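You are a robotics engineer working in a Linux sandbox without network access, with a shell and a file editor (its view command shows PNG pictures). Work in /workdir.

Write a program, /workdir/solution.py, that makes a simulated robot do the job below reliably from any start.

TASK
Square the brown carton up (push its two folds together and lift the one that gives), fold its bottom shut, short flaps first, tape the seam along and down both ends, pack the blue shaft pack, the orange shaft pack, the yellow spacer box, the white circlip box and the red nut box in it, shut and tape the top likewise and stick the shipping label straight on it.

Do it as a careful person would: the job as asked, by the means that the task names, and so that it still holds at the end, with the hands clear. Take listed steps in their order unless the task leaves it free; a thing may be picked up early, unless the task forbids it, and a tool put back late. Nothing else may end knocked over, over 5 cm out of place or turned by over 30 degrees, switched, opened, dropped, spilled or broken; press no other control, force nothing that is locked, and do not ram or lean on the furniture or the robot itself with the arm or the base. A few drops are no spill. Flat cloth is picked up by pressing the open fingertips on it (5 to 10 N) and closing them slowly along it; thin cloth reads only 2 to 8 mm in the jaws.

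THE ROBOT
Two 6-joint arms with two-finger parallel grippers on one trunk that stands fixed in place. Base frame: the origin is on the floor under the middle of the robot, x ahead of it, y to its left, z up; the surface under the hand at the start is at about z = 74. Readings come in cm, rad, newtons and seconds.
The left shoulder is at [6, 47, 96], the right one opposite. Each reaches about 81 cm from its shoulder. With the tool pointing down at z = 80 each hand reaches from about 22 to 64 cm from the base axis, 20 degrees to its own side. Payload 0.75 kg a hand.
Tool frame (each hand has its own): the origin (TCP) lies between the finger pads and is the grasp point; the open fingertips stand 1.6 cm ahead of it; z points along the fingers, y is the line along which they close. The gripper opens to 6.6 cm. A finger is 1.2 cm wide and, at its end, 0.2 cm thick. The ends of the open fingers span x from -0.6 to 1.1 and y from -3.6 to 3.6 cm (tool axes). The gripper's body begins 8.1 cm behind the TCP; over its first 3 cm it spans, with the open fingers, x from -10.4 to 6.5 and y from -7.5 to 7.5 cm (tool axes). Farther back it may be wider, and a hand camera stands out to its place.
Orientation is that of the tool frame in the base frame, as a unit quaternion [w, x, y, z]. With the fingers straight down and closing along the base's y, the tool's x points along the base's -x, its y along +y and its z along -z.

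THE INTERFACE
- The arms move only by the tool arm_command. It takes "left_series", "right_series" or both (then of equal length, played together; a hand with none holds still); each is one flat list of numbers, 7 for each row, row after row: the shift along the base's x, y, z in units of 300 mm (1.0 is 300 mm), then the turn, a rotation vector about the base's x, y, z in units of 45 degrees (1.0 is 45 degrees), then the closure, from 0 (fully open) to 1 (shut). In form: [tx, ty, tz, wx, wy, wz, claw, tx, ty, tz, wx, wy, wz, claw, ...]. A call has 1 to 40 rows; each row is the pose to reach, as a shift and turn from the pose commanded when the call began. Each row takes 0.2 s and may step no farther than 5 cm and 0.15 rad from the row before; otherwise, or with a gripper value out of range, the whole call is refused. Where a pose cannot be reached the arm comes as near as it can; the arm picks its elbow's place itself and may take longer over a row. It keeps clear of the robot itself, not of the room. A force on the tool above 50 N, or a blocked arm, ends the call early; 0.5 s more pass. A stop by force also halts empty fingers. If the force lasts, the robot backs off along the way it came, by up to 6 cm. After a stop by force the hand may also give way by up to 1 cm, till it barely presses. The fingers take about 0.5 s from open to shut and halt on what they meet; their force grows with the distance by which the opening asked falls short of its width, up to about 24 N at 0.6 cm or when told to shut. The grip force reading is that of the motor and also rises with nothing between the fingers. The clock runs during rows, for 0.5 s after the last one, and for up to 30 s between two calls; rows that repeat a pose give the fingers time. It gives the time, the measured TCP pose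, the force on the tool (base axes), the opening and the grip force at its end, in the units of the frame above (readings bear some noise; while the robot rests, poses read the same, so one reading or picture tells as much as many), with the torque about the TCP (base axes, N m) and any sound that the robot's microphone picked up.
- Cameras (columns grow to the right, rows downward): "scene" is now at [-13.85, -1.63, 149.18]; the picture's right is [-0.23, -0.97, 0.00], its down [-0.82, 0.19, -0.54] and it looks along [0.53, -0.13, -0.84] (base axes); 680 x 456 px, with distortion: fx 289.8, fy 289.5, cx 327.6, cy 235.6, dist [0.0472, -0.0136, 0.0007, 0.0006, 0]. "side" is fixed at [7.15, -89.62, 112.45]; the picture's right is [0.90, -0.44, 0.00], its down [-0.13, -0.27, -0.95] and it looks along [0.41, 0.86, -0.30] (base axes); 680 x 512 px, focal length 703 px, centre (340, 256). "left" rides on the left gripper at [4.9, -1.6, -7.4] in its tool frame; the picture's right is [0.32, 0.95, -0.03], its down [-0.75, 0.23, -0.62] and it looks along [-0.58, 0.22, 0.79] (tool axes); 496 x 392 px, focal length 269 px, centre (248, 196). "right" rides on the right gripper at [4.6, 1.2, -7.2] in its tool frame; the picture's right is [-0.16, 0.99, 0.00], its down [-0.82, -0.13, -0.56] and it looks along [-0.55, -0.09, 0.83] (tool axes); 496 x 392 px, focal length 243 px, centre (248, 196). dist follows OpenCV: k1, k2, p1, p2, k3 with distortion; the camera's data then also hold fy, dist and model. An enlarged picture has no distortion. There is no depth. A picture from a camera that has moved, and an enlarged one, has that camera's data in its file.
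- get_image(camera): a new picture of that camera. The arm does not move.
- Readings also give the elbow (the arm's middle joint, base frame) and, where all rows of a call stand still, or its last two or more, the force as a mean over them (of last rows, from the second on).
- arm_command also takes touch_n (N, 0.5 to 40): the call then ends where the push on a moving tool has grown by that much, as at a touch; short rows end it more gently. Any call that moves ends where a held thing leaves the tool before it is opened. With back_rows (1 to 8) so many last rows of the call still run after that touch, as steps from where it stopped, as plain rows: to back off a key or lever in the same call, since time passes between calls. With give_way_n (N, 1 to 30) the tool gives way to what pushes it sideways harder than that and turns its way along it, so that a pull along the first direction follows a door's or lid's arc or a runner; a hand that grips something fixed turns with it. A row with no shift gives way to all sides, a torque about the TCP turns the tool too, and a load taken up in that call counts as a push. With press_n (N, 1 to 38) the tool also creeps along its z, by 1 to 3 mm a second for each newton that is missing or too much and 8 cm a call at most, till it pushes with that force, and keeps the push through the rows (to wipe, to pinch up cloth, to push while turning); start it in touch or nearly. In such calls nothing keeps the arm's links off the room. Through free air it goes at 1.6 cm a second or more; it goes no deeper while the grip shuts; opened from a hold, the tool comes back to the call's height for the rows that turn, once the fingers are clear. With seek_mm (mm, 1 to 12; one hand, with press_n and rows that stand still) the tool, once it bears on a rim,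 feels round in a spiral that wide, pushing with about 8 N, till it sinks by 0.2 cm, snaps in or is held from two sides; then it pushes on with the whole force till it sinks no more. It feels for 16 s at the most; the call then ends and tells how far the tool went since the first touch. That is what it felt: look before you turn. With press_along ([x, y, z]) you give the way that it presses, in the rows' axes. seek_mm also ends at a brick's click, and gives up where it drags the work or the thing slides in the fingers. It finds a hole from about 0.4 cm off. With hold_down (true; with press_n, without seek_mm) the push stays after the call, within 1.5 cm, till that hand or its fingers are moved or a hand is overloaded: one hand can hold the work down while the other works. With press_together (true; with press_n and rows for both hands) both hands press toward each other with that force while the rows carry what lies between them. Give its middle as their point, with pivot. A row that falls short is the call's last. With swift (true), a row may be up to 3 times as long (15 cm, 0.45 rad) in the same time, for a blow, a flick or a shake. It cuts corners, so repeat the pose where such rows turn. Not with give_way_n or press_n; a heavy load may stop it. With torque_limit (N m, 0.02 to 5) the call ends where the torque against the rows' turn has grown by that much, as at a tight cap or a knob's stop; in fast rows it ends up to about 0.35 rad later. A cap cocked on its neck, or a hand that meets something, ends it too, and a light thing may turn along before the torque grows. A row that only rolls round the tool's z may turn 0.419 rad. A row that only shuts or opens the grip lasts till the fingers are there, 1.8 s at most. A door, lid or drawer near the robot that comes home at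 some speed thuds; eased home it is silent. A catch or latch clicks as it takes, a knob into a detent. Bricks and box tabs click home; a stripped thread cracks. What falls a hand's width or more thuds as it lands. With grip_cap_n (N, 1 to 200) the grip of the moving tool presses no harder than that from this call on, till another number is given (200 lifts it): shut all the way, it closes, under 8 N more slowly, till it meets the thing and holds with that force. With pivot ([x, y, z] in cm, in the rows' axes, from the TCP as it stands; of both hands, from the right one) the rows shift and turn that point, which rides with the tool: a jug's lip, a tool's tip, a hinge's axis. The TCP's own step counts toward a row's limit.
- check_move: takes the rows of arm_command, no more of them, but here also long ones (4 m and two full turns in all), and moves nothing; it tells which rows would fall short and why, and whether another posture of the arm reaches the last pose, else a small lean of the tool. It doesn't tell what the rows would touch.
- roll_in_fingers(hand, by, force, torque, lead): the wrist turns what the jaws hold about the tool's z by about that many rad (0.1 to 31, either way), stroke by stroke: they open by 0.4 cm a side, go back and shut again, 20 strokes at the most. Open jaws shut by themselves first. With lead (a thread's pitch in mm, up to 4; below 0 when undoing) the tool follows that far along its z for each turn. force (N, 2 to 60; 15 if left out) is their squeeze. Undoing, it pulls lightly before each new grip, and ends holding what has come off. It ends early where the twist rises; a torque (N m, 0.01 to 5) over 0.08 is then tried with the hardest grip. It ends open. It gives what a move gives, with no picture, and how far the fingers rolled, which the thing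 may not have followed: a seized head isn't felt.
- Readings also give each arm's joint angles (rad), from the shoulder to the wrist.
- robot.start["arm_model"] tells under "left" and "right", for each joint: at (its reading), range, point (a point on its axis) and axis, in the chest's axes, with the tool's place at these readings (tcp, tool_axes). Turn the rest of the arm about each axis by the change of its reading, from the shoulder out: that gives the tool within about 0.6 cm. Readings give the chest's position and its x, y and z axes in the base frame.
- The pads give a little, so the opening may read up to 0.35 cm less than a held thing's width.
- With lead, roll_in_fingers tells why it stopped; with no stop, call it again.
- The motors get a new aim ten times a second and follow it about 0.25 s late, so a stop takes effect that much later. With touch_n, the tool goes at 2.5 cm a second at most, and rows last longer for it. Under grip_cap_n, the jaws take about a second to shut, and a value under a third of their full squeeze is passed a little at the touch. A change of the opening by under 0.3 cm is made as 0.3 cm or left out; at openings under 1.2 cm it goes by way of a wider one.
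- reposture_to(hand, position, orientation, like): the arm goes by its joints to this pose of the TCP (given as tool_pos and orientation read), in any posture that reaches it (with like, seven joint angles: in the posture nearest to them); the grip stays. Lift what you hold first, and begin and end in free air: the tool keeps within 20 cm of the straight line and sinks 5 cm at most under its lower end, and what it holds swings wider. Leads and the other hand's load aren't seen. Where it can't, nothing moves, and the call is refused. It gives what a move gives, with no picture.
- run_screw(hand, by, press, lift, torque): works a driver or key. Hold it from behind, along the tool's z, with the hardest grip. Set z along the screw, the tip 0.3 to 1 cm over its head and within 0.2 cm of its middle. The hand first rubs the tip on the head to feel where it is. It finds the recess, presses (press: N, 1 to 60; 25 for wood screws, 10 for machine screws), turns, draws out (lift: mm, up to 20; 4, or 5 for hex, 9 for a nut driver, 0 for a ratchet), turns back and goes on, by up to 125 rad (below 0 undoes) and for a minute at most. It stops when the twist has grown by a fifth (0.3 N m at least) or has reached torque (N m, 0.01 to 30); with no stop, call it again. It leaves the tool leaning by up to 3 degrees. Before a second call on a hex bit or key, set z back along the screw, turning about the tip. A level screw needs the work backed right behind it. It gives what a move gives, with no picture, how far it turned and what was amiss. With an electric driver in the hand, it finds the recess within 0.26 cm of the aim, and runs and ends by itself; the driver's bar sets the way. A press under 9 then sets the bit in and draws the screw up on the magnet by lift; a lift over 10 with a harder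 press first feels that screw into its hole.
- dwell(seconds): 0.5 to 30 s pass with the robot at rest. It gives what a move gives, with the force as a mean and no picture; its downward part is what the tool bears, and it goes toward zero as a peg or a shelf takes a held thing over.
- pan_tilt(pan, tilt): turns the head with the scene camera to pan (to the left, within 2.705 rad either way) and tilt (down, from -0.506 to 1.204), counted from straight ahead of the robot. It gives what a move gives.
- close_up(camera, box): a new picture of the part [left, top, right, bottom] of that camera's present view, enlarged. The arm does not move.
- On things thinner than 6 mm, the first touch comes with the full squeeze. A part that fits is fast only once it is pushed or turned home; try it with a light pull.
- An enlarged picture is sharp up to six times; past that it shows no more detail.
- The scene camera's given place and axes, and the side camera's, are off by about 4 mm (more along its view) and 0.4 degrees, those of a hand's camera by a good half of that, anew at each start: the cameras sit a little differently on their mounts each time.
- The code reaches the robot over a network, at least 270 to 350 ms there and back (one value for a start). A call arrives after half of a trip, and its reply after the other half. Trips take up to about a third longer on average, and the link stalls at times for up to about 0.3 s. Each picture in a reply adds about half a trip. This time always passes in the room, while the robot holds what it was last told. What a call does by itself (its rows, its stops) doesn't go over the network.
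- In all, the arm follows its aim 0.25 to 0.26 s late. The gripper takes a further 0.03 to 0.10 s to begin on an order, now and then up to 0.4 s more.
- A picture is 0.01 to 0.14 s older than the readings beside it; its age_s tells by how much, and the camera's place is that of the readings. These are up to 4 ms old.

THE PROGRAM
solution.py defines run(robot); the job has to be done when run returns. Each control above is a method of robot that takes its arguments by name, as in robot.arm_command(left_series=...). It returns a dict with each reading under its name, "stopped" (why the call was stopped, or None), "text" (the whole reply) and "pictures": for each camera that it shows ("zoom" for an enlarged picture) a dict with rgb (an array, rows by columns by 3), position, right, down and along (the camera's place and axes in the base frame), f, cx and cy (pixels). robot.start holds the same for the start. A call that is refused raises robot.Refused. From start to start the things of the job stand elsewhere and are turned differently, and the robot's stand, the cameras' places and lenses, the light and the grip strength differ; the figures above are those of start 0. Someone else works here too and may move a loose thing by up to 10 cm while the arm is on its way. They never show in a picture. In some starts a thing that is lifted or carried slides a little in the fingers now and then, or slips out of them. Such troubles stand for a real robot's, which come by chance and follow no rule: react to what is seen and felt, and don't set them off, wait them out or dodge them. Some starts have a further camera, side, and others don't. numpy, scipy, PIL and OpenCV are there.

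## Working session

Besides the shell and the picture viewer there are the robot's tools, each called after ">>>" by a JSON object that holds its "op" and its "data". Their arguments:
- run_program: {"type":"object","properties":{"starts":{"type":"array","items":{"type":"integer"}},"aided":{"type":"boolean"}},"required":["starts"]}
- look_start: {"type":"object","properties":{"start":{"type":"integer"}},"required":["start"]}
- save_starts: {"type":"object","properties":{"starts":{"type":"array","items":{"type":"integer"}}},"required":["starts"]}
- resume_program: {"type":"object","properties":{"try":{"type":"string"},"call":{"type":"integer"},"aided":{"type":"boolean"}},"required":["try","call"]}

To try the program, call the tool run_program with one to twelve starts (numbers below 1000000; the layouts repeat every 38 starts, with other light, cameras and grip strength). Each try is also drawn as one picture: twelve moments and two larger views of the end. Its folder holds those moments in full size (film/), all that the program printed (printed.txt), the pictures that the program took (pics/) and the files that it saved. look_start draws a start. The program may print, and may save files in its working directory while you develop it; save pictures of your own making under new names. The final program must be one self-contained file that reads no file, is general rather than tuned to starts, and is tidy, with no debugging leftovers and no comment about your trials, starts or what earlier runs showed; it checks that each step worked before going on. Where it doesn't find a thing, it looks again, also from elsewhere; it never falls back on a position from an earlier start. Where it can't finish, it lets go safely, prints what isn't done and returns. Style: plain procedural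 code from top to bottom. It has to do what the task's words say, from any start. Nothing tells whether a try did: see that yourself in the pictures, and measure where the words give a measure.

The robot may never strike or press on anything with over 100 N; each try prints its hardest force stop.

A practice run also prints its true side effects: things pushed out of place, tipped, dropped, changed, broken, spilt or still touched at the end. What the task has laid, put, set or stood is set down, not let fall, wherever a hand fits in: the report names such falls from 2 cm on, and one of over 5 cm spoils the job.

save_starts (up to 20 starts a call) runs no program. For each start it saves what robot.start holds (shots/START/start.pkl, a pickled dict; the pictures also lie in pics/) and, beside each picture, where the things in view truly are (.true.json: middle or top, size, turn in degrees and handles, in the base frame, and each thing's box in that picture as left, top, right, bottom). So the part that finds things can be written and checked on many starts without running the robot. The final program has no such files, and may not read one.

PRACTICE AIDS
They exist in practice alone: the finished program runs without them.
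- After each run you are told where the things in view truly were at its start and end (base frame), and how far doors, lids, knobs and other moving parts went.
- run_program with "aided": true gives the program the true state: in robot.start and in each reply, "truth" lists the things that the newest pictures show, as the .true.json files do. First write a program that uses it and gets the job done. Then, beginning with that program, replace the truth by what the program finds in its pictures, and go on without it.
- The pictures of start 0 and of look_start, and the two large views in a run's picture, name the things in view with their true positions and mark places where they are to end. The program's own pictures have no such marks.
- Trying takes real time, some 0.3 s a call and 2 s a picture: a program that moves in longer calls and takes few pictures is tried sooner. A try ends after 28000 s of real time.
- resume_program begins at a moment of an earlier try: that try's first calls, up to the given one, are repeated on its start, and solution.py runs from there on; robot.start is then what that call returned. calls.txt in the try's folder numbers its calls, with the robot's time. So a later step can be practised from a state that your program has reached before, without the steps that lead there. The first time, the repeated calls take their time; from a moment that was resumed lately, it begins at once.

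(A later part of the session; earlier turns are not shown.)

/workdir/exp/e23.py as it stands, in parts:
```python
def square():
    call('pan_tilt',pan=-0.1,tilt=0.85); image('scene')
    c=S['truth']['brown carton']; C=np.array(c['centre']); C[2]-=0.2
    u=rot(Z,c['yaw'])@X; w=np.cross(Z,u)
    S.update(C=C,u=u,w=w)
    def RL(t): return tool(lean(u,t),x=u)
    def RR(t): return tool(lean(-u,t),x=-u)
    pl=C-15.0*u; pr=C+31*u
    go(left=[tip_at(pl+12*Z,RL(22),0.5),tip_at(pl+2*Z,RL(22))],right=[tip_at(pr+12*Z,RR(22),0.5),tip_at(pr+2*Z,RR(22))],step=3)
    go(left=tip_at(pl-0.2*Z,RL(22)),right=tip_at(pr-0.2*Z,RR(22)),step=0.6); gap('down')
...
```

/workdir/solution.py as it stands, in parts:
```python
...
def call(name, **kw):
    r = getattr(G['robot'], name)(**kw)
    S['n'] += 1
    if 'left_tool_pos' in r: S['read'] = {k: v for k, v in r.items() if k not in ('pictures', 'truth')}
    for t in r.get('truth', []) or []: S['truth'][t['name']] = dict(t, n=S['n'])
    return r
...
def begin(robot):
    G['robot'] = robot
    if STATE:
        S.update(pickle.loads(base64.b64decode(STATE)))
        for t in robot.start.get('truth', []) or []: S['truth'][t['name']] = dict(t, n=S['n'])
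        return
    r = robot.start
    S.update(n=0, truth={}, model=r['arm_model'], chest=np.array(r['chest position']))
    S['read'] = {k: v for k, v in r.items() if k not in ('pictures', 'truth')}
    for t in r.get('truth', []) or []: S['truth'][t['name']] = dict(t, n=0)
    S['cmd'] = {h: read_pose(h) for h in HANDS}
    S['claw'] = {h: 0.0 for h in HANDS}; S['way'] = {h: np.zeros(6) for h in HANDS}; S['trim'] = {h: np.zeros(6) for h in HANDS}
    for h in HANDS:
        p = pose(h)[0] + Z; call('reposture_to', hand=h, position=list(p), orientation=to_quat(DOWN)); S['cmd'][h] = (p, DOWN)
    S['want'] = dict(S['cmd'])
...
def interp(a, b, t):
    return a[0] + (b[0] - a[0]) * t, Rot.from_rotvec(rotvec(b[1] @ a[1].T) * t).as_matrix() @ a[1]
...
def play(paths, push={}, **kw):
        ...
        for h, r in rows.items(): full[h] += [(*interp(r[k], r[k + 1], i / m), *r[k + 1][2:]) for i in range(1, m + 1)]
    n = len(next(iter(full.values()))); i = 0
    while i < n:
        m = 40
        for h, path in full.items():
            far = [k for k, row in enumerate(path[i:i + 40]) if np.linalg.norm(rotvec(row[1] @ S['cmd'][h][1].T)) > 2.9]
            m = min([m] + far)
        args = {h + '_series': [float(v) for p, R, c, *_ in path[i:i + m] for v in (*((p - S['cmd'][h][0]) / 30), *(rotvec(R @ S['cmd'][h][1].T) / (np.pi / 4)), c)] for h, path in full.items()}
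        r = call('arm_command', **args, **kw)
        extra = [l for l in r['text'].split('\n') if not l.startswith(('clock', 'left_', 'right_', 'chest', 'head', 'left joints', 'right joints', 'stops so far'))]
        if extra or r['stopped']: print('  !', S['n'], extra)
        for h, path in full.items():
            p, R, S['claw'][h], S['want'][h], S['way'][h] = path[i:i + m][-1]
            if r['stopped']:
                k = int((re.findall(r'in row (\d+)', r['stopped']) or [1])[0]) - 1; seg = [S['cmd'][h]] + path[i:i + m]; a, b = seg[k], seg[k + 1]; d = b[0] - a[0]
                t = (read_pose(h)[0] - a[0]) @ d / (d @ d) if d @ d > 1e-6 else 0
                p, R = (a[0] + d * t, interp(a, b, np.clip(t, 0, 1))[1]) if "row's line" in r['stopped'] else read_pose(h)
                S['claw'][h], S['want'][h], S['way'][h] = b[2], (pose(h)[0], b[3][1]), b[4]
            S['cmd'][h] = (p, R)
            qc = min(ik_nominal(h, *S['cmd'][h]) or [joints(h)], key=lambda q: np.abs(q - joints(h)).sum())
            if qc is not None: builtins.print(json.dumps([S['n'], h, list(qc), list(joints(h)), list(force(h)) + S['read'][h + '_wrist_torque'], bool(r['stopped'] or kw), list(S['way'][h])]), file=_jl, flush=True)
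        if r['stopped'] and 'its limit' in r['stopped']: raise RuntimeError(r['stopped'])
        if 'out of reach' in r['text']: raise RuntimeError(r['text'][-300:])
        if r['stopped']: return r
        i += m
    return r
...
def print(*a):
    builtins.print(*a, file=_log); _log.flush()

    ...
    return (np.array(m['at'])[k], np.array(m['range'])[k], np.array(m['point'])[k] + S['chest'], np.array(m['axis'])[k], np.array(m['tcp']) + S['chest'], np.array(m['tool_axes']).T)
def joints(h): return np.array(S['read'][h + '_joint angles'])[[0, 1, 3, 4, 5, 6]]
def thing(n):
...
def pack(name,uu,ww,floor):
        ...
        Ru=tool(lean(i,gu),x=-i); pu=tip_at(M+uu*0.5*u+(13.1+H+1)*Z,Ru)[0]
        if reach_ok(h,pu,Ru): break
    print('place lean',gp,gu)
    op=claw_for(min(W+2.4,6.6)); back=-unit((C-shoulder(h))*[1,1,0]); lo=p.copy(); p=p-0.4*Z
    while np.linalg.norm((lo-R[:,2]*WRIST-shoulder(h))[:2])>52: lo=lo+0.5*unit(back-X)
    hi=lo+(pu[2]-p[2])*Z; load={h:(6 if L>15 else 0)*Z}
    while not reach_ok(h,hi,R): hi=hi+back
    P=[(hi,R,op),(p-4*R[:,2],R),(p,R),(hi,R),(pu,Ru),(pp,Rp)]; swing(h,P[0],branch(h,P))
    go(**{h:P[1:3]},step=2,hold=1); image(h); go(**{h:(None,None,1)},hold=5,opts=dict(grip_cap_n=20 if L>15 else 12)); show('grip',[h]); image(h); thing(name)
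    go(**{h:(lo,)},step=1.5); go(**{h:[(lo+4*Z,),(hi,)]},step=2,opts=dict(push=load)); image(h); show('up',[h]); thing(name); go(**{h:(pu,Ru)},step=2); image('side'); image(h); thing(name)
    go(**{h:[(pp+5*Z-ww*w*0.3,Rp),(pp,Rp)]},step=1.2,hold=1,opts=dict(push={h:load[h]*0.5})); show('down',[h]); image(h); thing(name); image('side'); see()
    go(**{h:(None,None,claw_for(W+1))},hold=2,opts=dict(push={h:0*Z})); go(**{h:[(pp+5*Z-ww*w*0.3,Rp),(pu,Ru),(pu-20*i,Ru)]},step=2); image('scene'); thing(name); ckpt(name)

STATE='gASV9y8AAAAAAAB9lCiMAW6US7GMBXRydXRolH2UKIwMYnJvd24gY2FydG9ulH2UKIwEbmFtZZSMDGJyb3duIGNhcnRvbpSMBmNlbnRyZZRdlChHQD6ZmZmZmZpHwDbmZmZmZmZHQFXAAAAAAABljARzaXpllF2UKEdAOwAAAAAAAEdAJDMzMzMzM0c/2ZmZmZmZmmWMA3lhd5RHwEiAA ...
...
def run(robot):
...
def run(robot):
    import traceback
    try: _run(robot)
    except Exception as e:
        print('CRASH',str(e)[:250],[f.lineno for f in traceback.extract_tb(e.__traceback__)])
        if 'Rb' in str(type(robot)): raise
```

```bash
mkdir -p /workdir/prog && cd /workdir && cat > prog/a_core.py <<'E'
"""Squares a carton up, shuts and tapes its bottom, packs it, shuts and tapes its top, and labels it.

Lengths are in cm, forces in newtons and angles in degrees, but joint angles in rad.
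A hand's pose is (point between the fingertips, tool axes as columns, opening).
A carton's axes are u (along it, toward the right arm), w (across it, away from the robot) and Z.
"""
import itertools
import re

import cv2
import numpy as np
from scipy.optimize import least_squares
from scipy.spatial.transform import Rotation

X, Y, Z = np.eye(3)
FLAT = np.array([1.0, 1.0, 0.0])
HANDS = ("left", "right")
OTHER = {"left": "right", "right": "left"}
SIDE = {"left": 1.0, "right": -1.0}

link = {}     # the robot and its latest readings
arms = {}     # for each hand: where it was sent, how it is calibrated and what it holds
world = {}    # what has been found out about the workplace
solids = {}   # what the arms keep clear of: name -> (middle, axes, half sizes)


class Trouble(Exception):
    """A step did not work out."""


class Slipped(Trouble):
    """What a hand held has left it."""


# ------------------------------------------------------------------ geometry

def unit(v):
    return np.asarray(v, float) / np.linalg.norm(v, axis=-1, keepdims=True)


def length(v):
    return np.linalg.norm(v, axis=-1)


def cos_sin(angle):
    return np.cos(np.radians(angle)), np.sin(np.radians(angle))


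def matrix_of(rotation_vector):
    return Rotation.from_rotvec(rotation_vector).as_matrix()


def vector_of(rotation_matrix):
    return Rotation.from_matrix(rotation_matrix).as_rotvec()


def turn(axis, angle):
    return matrix_of(unit(axis) * np.radians(angle))


def angle_between(a, b):
    """Angle in rad between two sets of axes."""
    return np.arccos(np.clip(((a * b).sum((-1, -2)) - 1) / 2, -1, 1))


def heading(yaw):
    return np.array([*cos_sin(yaw), 0.0])


def yaw_of(direction):
    return np.degrees(np.arctan2(direction[1], direction[0]))


def lean(toward, angle):
    """Straight down, swung toward a level direction."""
    c, s = cos_sin(angle)
    return s * unit(toward) - c * Z


def tool(z, x=None, y=None):
    """Tool axes with the fingers along z and with x or y as near as can be to the one given."""
    z = unit(z)
    x = unit(np.cross(y, z) if x is None else x - z * (z @ x))
    return np.column_stack([x, np.cross(z, x), z])


# ------------------------------------------------------------------ the arms' model

UPPER_ARM, FOREARM, ELBOW_KINK = 30.59, 30.0, 0.196
TCP_TO_TIP = np.array([0.25, 0.0, 1.6])
WRIST_TO_TIP = TCP_TO_TIP + 19.97 * Z
FULL_OPENING = 6.6
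JOINT_LOW = np.array([-3.054, -1.815, 0.58, -3.054, -1.832, -3.054])
JOINT_HIGH = np.array([3.054, 1.221, 3.0, 3.054, 2.199, 3.054])
JOINT_STIFFNESS = np.array([200.0, 250.0, 420.0, 110.0, 200.0, 20.0])
AS_BUILT = np.zeros(11)   # a calibration: six joint offsets, the shoulder's shift and its tilt

# Balls (x, y, z from the fingertips, radius) that fill a finger and the rest of the hand.
FINGER_BALLS = np.array([[0, 0.2, -0.4, 0.45], [0, 0.6, -2.6, 1.0], [-0.2, 1.1, -5.2, 1.7], [-0.2, 1.2, -7.8, 2.2]])
HAND_BALLS = np.array([[x, y, -11.0, 1.35] for x in (-2.2, 1.8) for y in (-6.2, -2.1, 2.1, 6.2)]
                      + [[4.6, -1.2, -9.6, 1.6], [4.6, 1.2, -9.6, 1.6], [-9.3, 0, -13.2, 3.0], [-4.5, 0, -15.5, 3.0],
                         [0, 0, -14.5, 3.3], [0, 0, -18.0, 3.3], [0, 0, -21.6, 3.5]])
FOREARM_BALLS = np.array([[0.22, 5.0], [0.45, 3.5], [0.65, 3.0], [0.82, 3.0], [1.0, 4.0]])   # share of the way to the elbow, radius


def shoulder(hand):
    return np.array([6.0, 47.0 * SIDE[hand], 96.0])


def joint_turn(axis, angles):
    i, j = (axis + 1) % 3, (axis + 2) % 3
    m = np.zeros(np.shape(angles) + (3, 3))
    m[..., axis, axis] = 1
    m[..., i, i] = m[..., j, j] = np.cos(angles)
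    m[..., j, i] = np.sin(angles)
    m[..., i, j] = -m[..., j, i]
    return m


def arm_points(hand, joints, calibration=None):
    """Fingertip point, tool axes, wrist and elbow for one posture or for rows of postures."""
    cal = arms[hand]["calibration"] if calibration is None else calibration
    q = np.moveaxis(joints + cal[:6], -1, 0)
    waist = matrix_of([cal[9], cal[10], 0]) @ joint_turn(2, -SIDE[hand] * q[0])
    elbow = shoulder(hand) + cal[6:9] + (waist @ joint_turn(1, q[1] + ELBOW_KINK))[..., 2] * UPPER_ARM
    forearm = waist @ joint_turn(1, q[1] + q[2])
    wrist = elbow + forearm[..., 2] * FOREARM
    axes = forearm @ joint_turn(2, -SIDE[hand] * q[3]) @ joint_turn(1, q[4]) @ joint_turn(2, -SIDE[hand] * q[5])
    return wrist + axes @ WRIST_TO_TIP, axes, wrist, elbow


def postures_for(hand, tips, axes):
    """Both wrist postures for each of n poses (n, 2, 6); too far a pose gives a straight elbow."""
    cal, sign = arms[hand]["calibration"], -SIDE[hand]
    base = matrix_of([cal[9], cal[10], 0])
    out = (tips - axes @ WRIST_TO_TIP - shoulder(hand) - cal[6:9]) @ base
    reach = np.clip(length(out), 1.0, UPPER_ARM + FOREARM - 1e-6)
    azimuth, slope = np.arctan2(out[:, 1], out[:, 0]), np.arctan2(length(out[:, :2]), out[:, 2])
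    upper = slope - np.arccos((UPPER_ARM ** 2 + reach ** 2 - FOREARM ** 2) / (2 * UPPER_ARM * reach)) - ELBOW_KINK
    fore = slope + np.arccos((FOREARM ** 2 + reach ** 2 - UPPER_ARM ** 2) / (2 * FOREARM * reach))
    m = np.swapaxes(base @ joint_turn(2, azimuth) @ joint_turn(1, fore), 1, 2) @ axes
    both = [[sign * azimuth, upper, fore - upper, sign * np.arctan2(flip * m[:, 1, 2], flip * m[:, 0, 2]),
             flip * np.arccos(np.clip(m[:, 2, 2], -1, 1)), sign * np.arctan2(flip * m[:, 2, 1], -flip * m[:, 2, 0])]
            for flip in (1, -1)]
    return (np.moveaxis(np.array(both), -1, 0) - cal[:6] + np.pi) % (2 * np.pi) - np.pi


def joint_margin(joints):
    return np.minimum(joints - JOINT_LOW, JOINT_HIGH - joints).min(-1)


def point_rates(hand, joints, offset):
    """A point that rides on the tool, and how far it goes per rad of each joint (n, 3, 6)."""
    tips, axes = arm_points(hand, joints[:, None] + 1e-5 * np.eye(7, 6))[:2]
    points = tips + axes @ offset
    return points[:, 6], np.swapaxes(points[:, :6] - points[:, 6:], 1, 2) / 1e-5


def arm_balls(hand, joints, opening):
    """Middles (n, k, 3) and radii (k) of balls that fill the hand, what it holds and the forearm."""
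    tips, axes, wrist, elbow = arm_points(hand, joints)
    finger = FINGER_BALLS + [0, opening / 2, 0, 0]
    balls = np.vstack([finger, finger * [1, -1, 1, 1], HAND_BALLS, arms[hand]["load"]])
    on_hand = tips[:, None] + balls[:, :3] @ np.swapaxes(axes, 1, 2)
    on_forearm = wrist[:, None] + FOREARM_BALLS[:, :1] * (elbow - wrist)[:, None]
    return np.concatenate([on_hand, on_forearm], 1), np.r_[balls[:, 3], FOREARM_BALLS[:, 1]]


def gap_to_solid(points, solid):
    middle, axes, half = solid
    beyond = np.abs((points - middle) @ axes) - half
    return length(np.maximum(beyond, 0)) + np.minimum(beyond.max(-1), 0)


def clearance(hand, joints, opening, ignore=()):
    """For each posture, the least gap between the arm and the table, the robot and all solids."""
    points, radii = arm_balls(hand, joints, opening)
    x, y, z = np.moveaxis(points, -1, 0)
    platform = np.hypot(np.maximum(x - 18, 0), np.maximum(z - 83.5, 0))
    turrets = np.hypot(np.maximum(np.hypot(x - 6, np.abs(y) - 47) - 8.7, 0), np.maximum(z - 98, 0))
    gaps = [platform - 1.2, turrets - 1.2]
    gaps += [gap_to_solid(points, solid) for name, solid in solids.items() if name not in ignore]
    if "table" not in ignore:
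        gaps.append(z - world["table"])
    if OTHER[hand] not in ignore:
        other = arms[OTHER[hand]]
        others, other_radii = arm_balls(OTHER[hand], other["joints"][None], other["opening"])
        squares = (points ** 2).sum(-1)[..., None] + (others[0] ** 2).sum(-1) - 2 * points @ others[0].T
        gaps.append((np.sqrt(np.abs(squares)) - other_radii).min(-1))
    return (np.min(gaps, 0) - radii).min(-1)


# ------------------------------------------------------------------ talking to the robot

def ask(control, **arguments):
    reply = getattr(link["robot"], control)(**arguments)
    dev_reply(control, reply)  # dev
    if "left_tool_pos" in reply:
        link["readings"] = {key: value for key, value in reply.items() if key.startswith(HANDS)}
    link["sounds"] += " ".join(re.findall(r"heard.*", reply["text"]))
    return reply


def reading(hand, name):
    return np.array(link["readings"][f"{hand}_{name}"], float)


def joints_now(hand):
    return np.delete(reading(hand, "joint angles"), 2)


def pose_now(hand):
    return arm_points(hand, joints_now(hand))[:2]


def pose_sent(hand):
    return (*arm_points(hand, arms[hand]["joints"])[:2], arms[hand]["opening"])


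def as_command(hand, joints):
    """The TCP pose that the robot has to be told in order to aim its motors at these joint angles."""
    tips, axes = arm_points(hand, joints, AS_BUILT)[:2]
    return tips - axes @ TCP_TO_TIP, axes


def joint_lag(hand, joints, way):
    """How far weight and friction leave each joint from its aim, by the way (-1 to 1) that it last turned."""
    falling = np.array([3.5, 31, 15, 5, 6, 4]) + np.multiply.outer(np.sin(joints[..., 1] + ELBOW_KINK), [0, 15, 0, 0, 0, 0])
    rising = np.array([-3.5, 1, -4, -5, -4, -6])
    return (falling * (1 - way) + rising * (1 + way)) / 2000


def restate_command(hand):
    """Makes the commanded pose known exactly, as it is not after a stop. The hand must be in free air."""
    arm = arms[hand]
    aim = arm["joints"] - joint_lag(hand, arm["joints"], arm["way"])
    point, axes = as_command(hand, aim)
    try:
        reply = ask("reposture_to", hand=hand, position=point.tolist(), like=np.insert(aim, 2, 0).tolist(),
                    orientation=np.roll(Rotation.from_matrix(axes).as_quat(), 1).tolist())
    except link["robot"].Refused:
        return
    if reply["stopped"]:
        take_stock(hand)
    else:
        arm.update(command=(point, axes), exact=True)


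def take_stock(hand):
    """After a stop the arm is told to stay where it is."""
    joints, way = joints_now(hand), np.zeros(6)
    arms[hand].update(joints=joints, way=way, push=np.zeros(3), exact=False,
                      command=as_command(hand, joints - joint_lag(hand, joints, way)))


def between(rows, places):
    """Rows read off at fractional row numbers."""
    low = np.minimum(places.astype(int), len(rows) - 2)
    share = (places - low).reshape((-1,) + (1,) * (rows.ndim - 1))
    return rows[low] * (1 - share) + rows[low + 1] * share


def split_steps(sizes):
    """Fractional row numbers that cut each step into as many parts as its size asks for."""
    return np.concatenate([[0.0]] + [k + np.arange(1, n + 1) / n for k, n in enumerate(sizes.astype(int) + 1)])


def keep_point_straight(hand, joints, places):
    """In-between postures whose first three joints keep the hand's working point on its straight line."""
    offset = arms[hand]["working point"]
    wanted = between(point_rates(hand, joints, offset)[0], places)
    joints = between(joints, places)
    for _ in range(5):
        points, rates = point_rates(hand, joints, offset)
        rates_t = np.swapaxes(rates[..., :3], 1, 2)
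        joints[:, :3] += np.linalg.solve(rates_t @ rates[..., :3] + np.eye(3), rates_t @ (wanted - points)[..., None])[..., 0]
    return joints


def motor_rows(hand, joints, openings, push):
    """Rows of: motor aims, joints, ways of turning, push and opening."""
    arm = arms[hand]
    ways = [arm["way"]]
    for change in np.diff(joints, axis=0):
        ways.append(np.clip(ways[-1] + change / 0.003, -1, 1))
    pushes = np.linspace(arm["push"], arm["push"] if push is None else push, len(joints))
    bend = np.einsum("ni,nij->nj", pushes, point_rates(hand, joints, np.zeros(3))[1]) / 100 / JOINT_STIFFNESS
    return np.column_stack([joints - joint_lag(hand, joints, np.array(ways)) + bend, joints, ways, pushes, openings])


def follow(paths, push=None, **options):
    """Takes the arms along {hand: (rows of joints, openings)}, which begin where they stand.

    push is {hand: force}: what the hand is to exert by the end, and from then on.
    """
    places = split_steps(np.max([np.abs(np.diff(joints, axis=0)).max(1) for joints, _ in paths.values()], 0) / 0.13)
    rows = {hand: motor_rows(hand, keep_point_straight(hand, joints, places), between(openings, places), (push or {}).get(hand))
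            for hand, (joints, openings) in paths.items()}
    sizes = []
    for hand in paths:
        points, axes = as_command(hand, rows[hand][:, :6])
        points[0], axes[0] = arms[hand]["command"]
        sizes += [length(np.diff(points, axis=0)) / 4.6, angle_between(axes[1:], axes[:-1]) / 0.14]
    places = split_steps(np.max(sizes, 0))[1:]
    rows = {hand: between(rows[hand], places) for hand in paths}
    done = 0
    while done < len(places):
        commands = {hand: as_command(hand, rows[hand][done:done + 40, :6]) for hand in paths}
        near = np.all([angle_between(commands[hand][1], arms[hand]["command"][1]) < 2.9 for hand in paths], 0)
        count = len(near) if near.all() else int(near.argmin())
        series = {}
        for hand, (points, axes) in commands.items():
            point, start = arms[hand]["command"]
            closure = np.clip(1 - rows[hand][done:done + 40, 21] / FULL_OPENING, 0, 1)
            table = np.column_stack([(points - point) / 30, vector_of(axes @ start.T) / (np.pi / 4), closure])
            series[f"{hand}_series"] = table[:count].ravel().tolist()
        reply = ask("arm_command", **series, **options)
        stop = reply["stopped"] or ("a pose was out of reach" if "out of reach" in reply["text"] else "")
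        count = min([count] + [int(row) for row in re.findall(r"in row (\d+)", stop)])
        done += count
        for hand, (points, axes) in commands.items():
            row = rows[hand][done - 1]
            arms[hand].update(command=(points[count - 1], axes[count - 1]), joints=row[6:12], way=row[12:18], push=row[18:21], opening=row[21])
            dev_moved(hand, row, stop, options)  # dev
            if stop:
                take_stock(hand)
        if "left the tool" in stop:
            if any(arms[hand]["holds"] and f"{hand} hand" in stop for hand in paths):
                raise Slipped(stop)
            rest = {hand: (np.vstack([arms[hand]["joints"], rows[hand][done - 1:, 6:12]]),
                           np.r_[arms[hand]["opening"], rows[hand][done - 1:, 21]]) for hand in paths}
            return follow(rest, {hand: rows[hand][-1, 18:21] for hand in paths}, **options)
        if stop:
            raise Trouble(stop)


# ------------------------------------------------------------------ moving

def waypoints(routes, step=2.0, swing=7.0):
    """Cuts {hand: poses} into equally many short steps: {hand: (points, axes, openings)}."""
    counts = [max(max(length(poses[k + 1][0] - poses[k][0]) / step, np.degrees(angle_between(poses[k + 1][1], poses[k][1])) / swing)
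                  for poses in routes.values()) for k in range(len(next(iter(routes.values()))) - 1)]
    places = split_steps(np.array(counts) * 0.999)
    low = np.minimum(places.astype(int), len(counts) - 1)
    cut = {}
    for hand, poses in routes.items():
        points, axes, openings = (np.array(part, float) for part in zip(*poses))
        turns = vector_of(axes[1:] @ np.swapaxes(axes[:-1], 1, 2))
        cut[hand] = (between(points, places), matrix_of(turns[low] * (places - low)[:, None]) @ axes[low], between(openings, places))
    return cut


def joint_path(hand, points, axes, start=None, slack=6.0):
    """The smoothest rows of joints through the waypoints, or None.

    The wrist may change over to its other posture where that turns the tool off its course by less than slack.
    """
    options = postures_for(hand, points, axes)
    margins = joint_margin(options)
    unfit = np.where(margins < 0.015, np.inf, np.maximum(0.15 - margins, 0))
    if np.isinf(unfit[1:].min(1)).any():
        return None
    before, after = options[:-1, :, None], options[1:, None]
    halfway = arm_points(hand, (before + after) / 2)[1]
    off = np.degrees(angle_between(halfway, axes[:-1, None, None]) + angle_between(halfway, axes[1:, None, None])
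                     - angle_between(axes[:-1], axes[1:])[:, None, None]) / 2
    steps = np.where(off > slack, np.inf, np.abs(after - before).sum(-1) + 0.2 * off)
    if start is None:
        total = unfit[0] + 0.2 * np.abs(options[0] - arms[hand]["joints"]).sum(-1)
    else:
        total = np.where(np.arange(2) == np.abs(options[0] - start).sum(-1).argmin(), 0.0, np.inf)
    came_from = []
    for k in range(len(steps)):
        sums = total[:, None] + steps[k]
        came_from.append(sums.argmin(0))
        total = sums.min(0) + unfit[k + 1]
    if np.isinf(total.min()):
        return None
    choices = [total.argmin()]
    for origin in came_from[::-1]:
        choices.append(origin[choices[-1]])
    joints = options[np.arange(len(options)), choices[::-1]]
    if start is not None:
        joints[0] = start
    return joints


def room_along(hand, poses, ignore=(), slack=6.0):
    """The least gap that the arm would have on straight lines through the poses; -99 if it cannot follow them."""
    points, axes, openings = waypoints({hand: poses + poses[-1:]}, 3.0, 10.0)[hand]
    joints = joint_path(hand, points, axes, slack=slack)
    return -99.0 if joints is None else clearance(hand, joints, openings.max(), ignore).min()


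def move(step=2.0, swing=7.0, hold=0, slack=6.0, push=None, options=None, **goals):
    """Straight moves of one hand or both through lists of poses, step cm and swing degrees to a row at most."""
    routes = {hand: [pose_sent(hand)] + poses for hand, poses in goals.items()}
    longest = max(map(len, routes.values())) + hold
    cut = waypoints({hand: poses + poses[-1:] * (longest - len(poses)) for hand, poses in routes.items()}, step, swing)
    paths = {hand: (joint_path(hand, points, axes, arms[hand]["joints"], slack), openings) for hand, (points, axes, openings) in cut.items()}
    for hand, (joints, _) in paths.items():
        if joints is None:
            dev_unreachable(hand, cut[hand])  # dev
            raise Trouble(f"the {hand} arm does not reach")
    follow(paths, push, **(options or {}))


def shifted(hand, shift, opening=None):
    """The pose that a hand was sent to, shifted."""
    point, axes, present = pose_sent(hand)
    return point + shift, axes, present if opening is None else opening


def set_jaws(opening, hands, squeeze=200):
    rows = 5 if squeeze < 24 else 3
    move(hold=rows, options={"grip_cap_n": squeeze}, **{hand: [shifted(hand, 0, opening)] for hand in hands})


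def exert(**pushes):
    """Lets hands that touch something push on it with these forces."""
    move(hold=4, push=pushes, **{hand: [pose_sent(hand)] for hand in pushes})


def joint_line(corners):
    corners = np.array(corners)
    return between(corners, split_steps(np.abs(np.diff(corners, axis=0) * [1.5, 1.5, 1.2, 1, 1, 1]).max(1) / 0.12))


def raised(hand, joints, up, back):
    """A posture with the wrist higher and nearer to the shoulder, and the hand turned much as before."""
    tip, axes, wrist, _ = arm_points(hand, joints)
    options = postures_for(hand, (tip + up * Z - back * unit((wrist - shoulder(hand)) * FLAT))[None], axes[None])[0]
    return np.clip(options[np.abs(options - joints).sum(1).argmin()], JOINT_LOW + 0.05, JOINT_HIGH - 0.05)


def travel_to_posture(hand, goal, opening):
    """Goes through free air to a posture, by way of one or two higher ones where something is in between."""
    arm = arms[hand]
    start, widest = arm["joints"], max(opening, arm["opening"])
    ends = clearance(hand, np.array([start, goal]), widest)
    if not arm["exact"] and ends[0] > 2.5:
        restate_command(hand)
    chance = np.random.default_rng(0)
    candidates = [[start, goal]]
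    for size in np.linspace(6, 30, 150):
        first, second = (raised(hand, end, *chance.uniform([0, -0.3], 1) * size) for end in (start, goal))
        middle = raised(hand, start + (goal - start) * chance.uniform(0, 1, 6), *chance.uniform([0, -0.5], 1) * size)
        candidates += [[start, middle, goal], [start, first, second, goal], [start, first, middle, second, goal]]
    candidates.sort(key=lambda corners: np.abs(np.diff(corners, axis=0)).max(1).sum())
    for wanted in (3.0, 1.2):
        for corners in candidates:
            joints = joint_line(corners)
            rows = np.arange(len(joints))
            needed = np.minimum(wanted, np.minimum(ends[0] + 0.4 * rows, ends[1] + 0.4 * rows[::-1]) - 0.6)
            if (clearance(hand, joints, widest) >= needed).all():
                openings = np.interp(rows, [0, min(4, rows[-1])], [arm["opening"], opening])
                follow({hand: (joints, openings)})
                if not arm["exact"] or np.abs(joints_now(hand) - goal).max() > 0.5:
                    restate_command(hand)
                return
    note("no way", hand, start, goal, ends)  # dev
    raise Trouble(f"the {hand} arm finds no free way")


def travel(hand, poses, slack=6.0):
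    """Goes through free air to the first pose, in a posture from which the others can be followed."""
    points, axes, _ = waypoints({hand: poses + poses[-1:]}, 3.0, 10.0)[hand]
    joints = joint_path(hand, points, axes, slack=slack)
    if joints is None:
        dev_unreachable(hand, (points, axes))  # dev
        raise Trouble(f"the {hand} arm does not reach")
    travel_to_posture(hand, joints[0], poses[0][2])


def park(hand):
    """Takes an arm out of the scene camera's view of the table."""
    travel_to_posture(hand, np.array([-0.25, -0.5, 1.75, 0.0, 1.3, 0.0]), arms[hand]["opening"])


def let_go_of_load(hand):
    arms[hand].update({"holds": False, "load": np.zeros((0, 4)), "working point": np.zeros(3)})


def wake_up(robot):
    for table in (link, arms, world, solids):
        table.clear()
    link.update(robot=robot, sounds="", readings={key: value for key, value in robot.start.items() if key.startswith(HANDS)})
    world.update(table=74.0, camera=np.zeros(6))
    for hand in HANDS:
        arms[hand] = {"calibration": AS_BUILT, "opening": FULL_OPENING}
        let_go_of_load(hand)
        take_stock(hand)
        restate_command(hand)
    for hand in HANDS:
        park(hand)
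    ask("pan_tilt", pan=-0.15, tilt=0.85)
E
cat > prog/dev.py <<'E'


# ---- dev only
import pickle, base64, json, builtins, time, traceback, zlib
np.set_printoptions(precision=2, suppress=True, linewidth=220)
DEV = {'n': 0, 'truth': {}, 'clock': 0}
_log = open('log.txt', 'w'); _jl = open('joints.txt', 'w')
def _f(a):
    if isinstance(a, (float, np.floating)): return f'{a:.2f}'
    if isinstance(a, dict): return '{' + ' '.join(f'{k}:{_f(v)}' for k, v in a.items()) + '}'
    if isinstance(a, (list, tuple)): return '(' + ' '.join(_f(v) for v in a) + ')'
    return str(a)
def note(*a): builtins.print(DEV['n'], *map(_f, a), file=_log, flush=True)
def dev_reply(control, r):
    DEV['n'] += 1; DEV['clock'] = r.get('clock', DEV['clock'])
    for t in r.get('truth') or []: DEV['truth'][t['name']] = dict(t, n=DEV['n'])
    if control not in ('get_image', 'close_up', 'pan_tilt'):
        extra = [l[:170] for l in r['text'].split('\n') if l and not l.startswith(('clock', 'left_', 'right_', 'chest', 'head', 'left joints', 'right joints', 'stops so far'))]
        if extra: note('!', extra)
def dev_moved(hand, row, stop, options):
    builtins.print(json.dumps([DEV['n'], hand, list(row), list(joints_now(hand)), list(reading(hand, 'wrist_force')), bool(stop), bool(arms[hand]['exact']), bool(arms[hand]['holds'])]), file=_jl, flush=True)
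    if np.abs(joints_now(hand) - row[6:12]).max() > 0.3 and not stop: note('OFF POSTURE', hand, joints_now(hand), row[6:12])
def dev_unreachable(hand, cut):
    o = postures_for(hand, cut[0], cut[1]); m = joint_margin(o); k = m.max(1).argmin()
    note('UNREACHABLE', hand, 'now', arms[hand]['joints'], 'worst', k, len(o), cut[0][k], o[k, 0], o[k, 1], 'first', o[0, 0], 'last', o[-1, 0])
def dev_state(): return dict(arms=arms, world=world, solids=solids, DEV=DEV, link={k: v for k, v in link.items() if k != 'robot'})
def ckpt(name=''):
    pickle.dump(dev_state(), open(f"state_{DEV['n']}.pkl", 'wb')); note('CKPT', name, 't', DEV['clock'], 'cpu', time.process_time())
def dev_resume(robot):
    s = pickle.loads(zlib.decompress(base64.b64decode(STATE)))
    for k, v in s.items(): globals()[k].update(v)
    link['robot'] = robot
def dev_view(tag, view, **more):
    v = dict(view); v['rgb'] = cv2.imencode('.png', view['rgb'])[1]
    pickle.dump(dict(tag=tag, view={k: x for k, x in v.items() if k == 'rgb' or np.size(x) < 50}, **dev_state(), **more), open(f"view_{DEV['n']:04d}_{tag}.pkl", 'wb'))
def show(tag='', hands=HANDS):
    for h in hands:
        p, R = pose_now(h); pc, Rc, _ = pose_sent(h)
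        note(tag, h[0], 'p', p, 'dp', p - pc, 'dR', np.degrees(vector_of(R @ Rc.T)).round(1), 'F', reading(h, 'wrist_force'), 'w', reading(h, 'width'))
def angles(tag=''):
    T = DEV['truth']; c = T.get('brown carton')
    if c: note(tag, 'carton', c['centre'], c['yaw'], c['tilt'], '' if c['n'] == DEV['n'] else '(old)', {k[13:].replace(' flap', '').replace('bottom', 'B').replace('top', 'T').replace(' ', ''): str(t['now']) for k, t in sorted(T.items()) if 'now' in t and t['n'] == DEV['n'] and min(abs(t['now']), abs(t['now'] - 90)) > 1.5})
def dev_main(robot, job):
    try:
        if STATE: dev_resume(robot)
        for t in robot.start.get('truth') or []: DEV['truth'][t['name']] = dict(t, n=DEV['n'])
        job(robot)
    except Exception as e:
        note('CRASH', type(e).__name__, str(e)[:250], [f'{f.name}:{f.lineno}' for f in traceback.extract_tb(e.__traceback__)][1:])
        if 'Rb' in str(type(robot)): raise
    ckpt('end')
E
cat > tools/build.py <<'E'
# build.py final | build.py [exp.py|-] [run call]
import sys,base64,glob,zlib,re
src='\n\n'.join(open(f).read() for f in sorted(glob.glob('/workdir/prog/[a-z]_*.py')))
a=sys.argv[1:]
if a[:1]==['final']:
    open('/workdir/solution.py','w').write(''.join(l for l in src.splitlines(True) if not l.rstrip().endswith('# dev'))); sys.exit()
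st=''
if len(a)>2: st=base64.b64encode(zlib.compress(open(glob.glob(f'/workdir/runs/{a[1]}*/state_{a[2]}.pkl')[0],'rb').read())).decode()
job=open(a[0]).read() if a and a[0]!='-' else 'job=run\n'
open('/workdir/solution.py','w').write(src+open('/workdir/prog/dev.py').read()+f'\nSTATE={st!r}\n'+job+'\ndef run(robot): dev_main(robot, job)\n')
E
cat > tools/env.py <<'E'
# exec this: program namespace for offline work
import os,sys,glob
os.makedirs('/tmp/dry',exist_ok=True); os.chdir('/tmp/dry')
for _p in sorted(glob.glob('/workdir/prog/[a-z]_*.py'))+['/workdir/prog/dev.py']: exec(compile(open(_p).read(),_p,'exec'))
os.chdir('/workdir'); STATE=''
def note(*a): print(*map(_f,a))
def dev_view(*a,**k): pass
def load(f,state=True):
    d=pickle.load(open(f,'rb'))
    if 'view' in d: d['view']['rgb']=cv2.imdecode(d['view']['rgb'],1)
    if state:
        for k in ('arms','world','solids','DEV','link'): globals()[k].clear(); globals()[k].update(d[k])
    return d
def mont(ims,cols,scale=1,out='/workdir/v/a.png'):
    ims=[cv2.resize(i,None,fx=scale,fy=scale,interpolation=cv2.INTER_AREA if scale<1 else cv2.INTER_LINEAR) for i in ims]; h=max(i.shape[0] for i in ims); w=max(i.shape[1] for i in ims)
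    M=np.zeros((h*((len(ims)-1)//cols+1),w*cols,3),np.uint8)
    for k,i in enumerate(ims): M[k//cols*h:k//cols*h+i.shape[0],k%cols*w:k%cols*w+i.shape[1]]=i if i.ndim==3 else i[...,None]
    cv2.imwrite(out,M[...,::-1])
E
cat > tools/dry2.py <<'E'
# dry-run of solution.py with an ideal kinematic robot
import sys,pickle,json,glob,os,numpy as np,importlib.util
os.makedirs('/tmp/dry',exist_ok=True); os.chdir('/tmp/dry')
sp=importlib.util.spec_from_file_location('sol','/workdir/solution.py');m=importlib.util.module_from_spec(sp);sp.loader.exec_module(m)
s=int(sys.argv[1]); st=pickle.load(open(f'/workdir/shots/{s}/start.pkl','rb'))
st['truth']=[] if m.STATE else [t for f in glob.glob(f'/workdir/shots/{s}/pics/*.true.json') for t in json.load(open(f))['things']]
m.dev_view=lambda *a,**k:None; m.DRY=True
class Rb:
    start=st; Refused=KeyError; t=0
    def rd(s): return dict(m.link['readings'],text='',stopped=None,clock=Rb.t,pictures=dict(st['pictures'],zoom=st['pictures']['scene']))
    def arm_command(s,**kw):
        for h in m.HANDS:
            if h+'_series' in kw:
                r=np.array(kw[h+'_series']).reshape(-1,7); r=np.vstack([np.zeros(7),r]); R=m.matrix_of(r[:,3:6]*np.pi/4)
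                assert len(r)<=41 and m.length(np.diff(r[:,:3],axis=0)).max()*30<=5 and m.angle_between(R[1:],R[:-1]).max()<=0.15,'step'
        Rb.t+=0.2*len(r)+0.7
        return s.rd()
    def __getattr__(s,n): return lambda **kw:s.rd()
def moved(h,row,stop,o):
    m.link['readings'][h+'_joint angles']=list(np.insert(row[6:12],2,0))
    if len(sys.argv)>2: print(m.DEV['n'],h,m.pose_sent(h)[0],row[6:12])
m.dev_moved=moved
m.run(Rb()); print('dry ok',Rb.t)
E
cat > prog/b_look.py <<'E'
# ------------------------------------------------------------------ cameras

def as_view(picture, camera):
    """A picture with its camera's place and axes (columns: right, down, along) as reported."""
    return {"rgb": np.ascontiguousarray(picture["rgb"], np.uint8), "camera": camera,
            "place": np.array(picture["position"], float),
            "axes": np.array([picture["right"], picture["down"], picture["along"]], float).T,
            "focal": np.array([picture["f"], picture.get("fy", picture["f"])], float),
            "centre": np.array([picture["cx"], picture["cy"]], float) - 0.5,
            "dist": picture.get("dist", [0] * 5), "joints": {hand: joints_now(hand) for hand in HANDS},
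            "openings": {hand: float(reading(hand, "width")) for hand in HANDS}}


def camera_pose(view, correction=None):
    """Where a view's camera is, and its axes, by the calibration."""
    hand = view["camera"]
    if hand in HANDS:
        tip, axes = arm_points(hand, view["joints"][hand])[:2]
        read_tip, read_axes = arm_points(hand, view["joints"][hand], AS_BUILT)[:2]
        return tip + axes @ read_axes.T @ (view["place"] - read_tip), axes @ read_axes.T @ view["axes"]
    correction = world["camera"] if correction is None else correction
    return view["place"] + correction[:3], matrix_of(correction[3:]) @ view["axes"]


def project(view, points, pose=None):
    """Pixels (column, row) of points, and their depths."""
    place, axes = pose or camera_pose(view)
    local = (points - place) @ axes
    depth = np.maximum(local[..., 2], 0.5)
    x, y = local[..., 0] / depth, local[..., 1] / depth
    k1, k2, p1, p2, k3 = view["dist"]
    r2 = np.minimum(x * x + y * y, 2.5)
    radial = 1 + r2 * (k1 + r2 * (k2 + r2 * k3))
    bent = np.stack([x * radial + 2 * p1 * x * y + p2 * (r2 + 2 * x * x), y * radial + p1 * (r2 + 2 * y * y) + 2 * p2 * x * y], -1)
    return bent * view["focal"] + view["centre"], depth


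def look(camera):
    view = as_view(ask("get_image", camera=camera)["pictures"][camera], camera)
    if camera == "scene":
        world["overview"] = dict(view, rgb=None, shape=view["rgb"].shape)
    return view


def look_closely(points, border):
    """An enlarged scene picture that takes in the points and a border round them."""
    overview = world["overview"]
    size = np.array(overview["shape"][1::-1], float)
    pixels, depths = project(overview, np.reshape(points, (-1, 3)))
    span = np.ptp(pixels, axis=0) + 2 * border * overview["focal"] / depths.min()
    span = size * np.clip((span / size).max(), 1 / 6, 1)
    corner = np.clip((pixels.min(0) + pixels.max(0) - span) / 2, 0, size - span)
    box = [int(round(value)) for value in (*corner, *(corner + span))]
    return as_view(ask("close_up", camera="scene", box=box)["pictures"]["zoom"], "scene")
E
cat > exp/f1.py <<'E'
def job(robot):
    wake_up(robot); view=look('scene'); dev_view('overview',view); T=DEV['truth']
    for n,b in (('brown carton',30),('red tape gun',17),('blue shaft pack',15),('orange shaft pack',15),('white circlip box',15),('shipping label',15)):
        if n in T: dev_view(n.split()[-2]+n.split()[-1] if 'pack' not in n else n.split()[0],look_closely(np.array(T[n]['centre'])-(8*Y if b==30 else 0),b))
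    solids['things']=(np.array([55,0,74.]),np.eye(3),np.array([35,100,7.]))
    grey=cv2.cvtColor(view['rgb'],cv2.COLOR_RGB2GRAY); dark=cv2.erode(cv2.blur(grey,(3,3)),np.ones((21,21),np.uint8)); px=project(view,np.array([[x,y,74.] for x in range(30,70,4) for y in range(-60,40,4)]))[0].astype(int)
    level=0.72*np.median(grey[px[:,1].clip(0,455),px[:,0].clip(0,679)]); eye=view['place']; rng=np.random.default_rng(0); note('level',level)
    for h in HANDS:
        n=3000; tips=rng.uniform([24,-18,85],[60,38,104],(n,3))*[1,SIDE[h],1]; ray=unit(tips-eye)
        z=unit(rng.normal(size=(n,3))-0.7*Z); x=unit(-ray+0.5*rng.normal(size=(n,3))); x=unit(x-z*(x*z).sum(1)[:,None]); axes=np.stack([x,np.cross(z,x),z],-1)
        o=postures_for(h,tips,axes); Q=o[np.arange(n),np.abs(o[...,3]).argmin(1)]; p=project(view,tips)[0].astype(int).clip(0,[679,455])
        ok=(joint_margin(Q)>0.15)&(np.abs((z*ray).sum(1))<0.65)&(np.abs((axes[...,1]*ray).sum(1))<0.6)&(dark[p[:,1],p[:,0]]>level)&(z[:,2]<0.1)&(p.min(1)>30)
        Q=Q[ok]; Q=Q[clearance(h,Q,6.6)>4][:22]; note(h,ok.sum(),len(Q)); Q=list(Q)
        while Q:
            q=Q.pop(int(np.argmin([np.abs(q-arms[h]['joints']).max() for q in Q]))); travel_to_posture(h,q,6.6)
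            dev_view('tips'+h,look_closely(pose_now(h)[0],7))
        if 'brown carton' in T:
            c=T['brown carton']; u=heading(c['yaw']); w=np.cross(Z,u); C=np.array(c['centre'])
            for uu,ww in ((-8,-9),(-8,3)) if h=='left' else ((22,-9),(22,3)):
                P=C+uu*u+ww*w; d=unit((P-shoulder(h))*FLAT); R=tool(lean(SIDE[h]*u,40),y=w)
                try:
                    travel(h,[(P+12*Z,R,0),(P-2*Z,R,0)]); move(**{h:[(P+3*Z,R,0)]}); move(step=0.7,hold=1,**{h:[(P-1.5*Z,R,0)]}); show('touch',[h])
                    dev_view('touch'+h,look_closely(pose_now(h)[0],7)); dev_view('hand'+h,look(h)); move(**{h:[(P+12*Z,R,0)]})
                except Trouble as e: note(e)
        park(h)
E
python3 tools/build.py exp/f1.py && time python3 tools/dry2.py 20; cat /tmp/dry/log.txt | cut -c1-200
```

```text
dry ok 201.70000000000002
11 level 77.04
11 left 92 22
61 touch l p [35.58  7.61 72.6 ] dp [0. 0. 0.] dR [0. 0. 0.] F [0.5 0.2 0.5] w 6.6
67 touch l p [47.58  7.19 72.6 ] dp [0. 0. 0.] dR [0. 0. 0.] F [0.5 0.2 0.5] w 6.6
71 right 75 22
120 touch r p [ 34.54 -22.37  72.6 ] dp [0. 0. 0.] dR [0. 0. 0.] F [-0.9 -0.1  0.3] w 6.6
126 touch r p [ 46.53 -22.79  72.6 ] dp [0. 0. 0.] dR [0. 0. 0.] F [-0.9 -0.1  0.3] w 6.6
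130 CKPT end t 201.70 cpu 4.05
real	0m4.067s
user	0m4.009s
sys	0m0.096s
```

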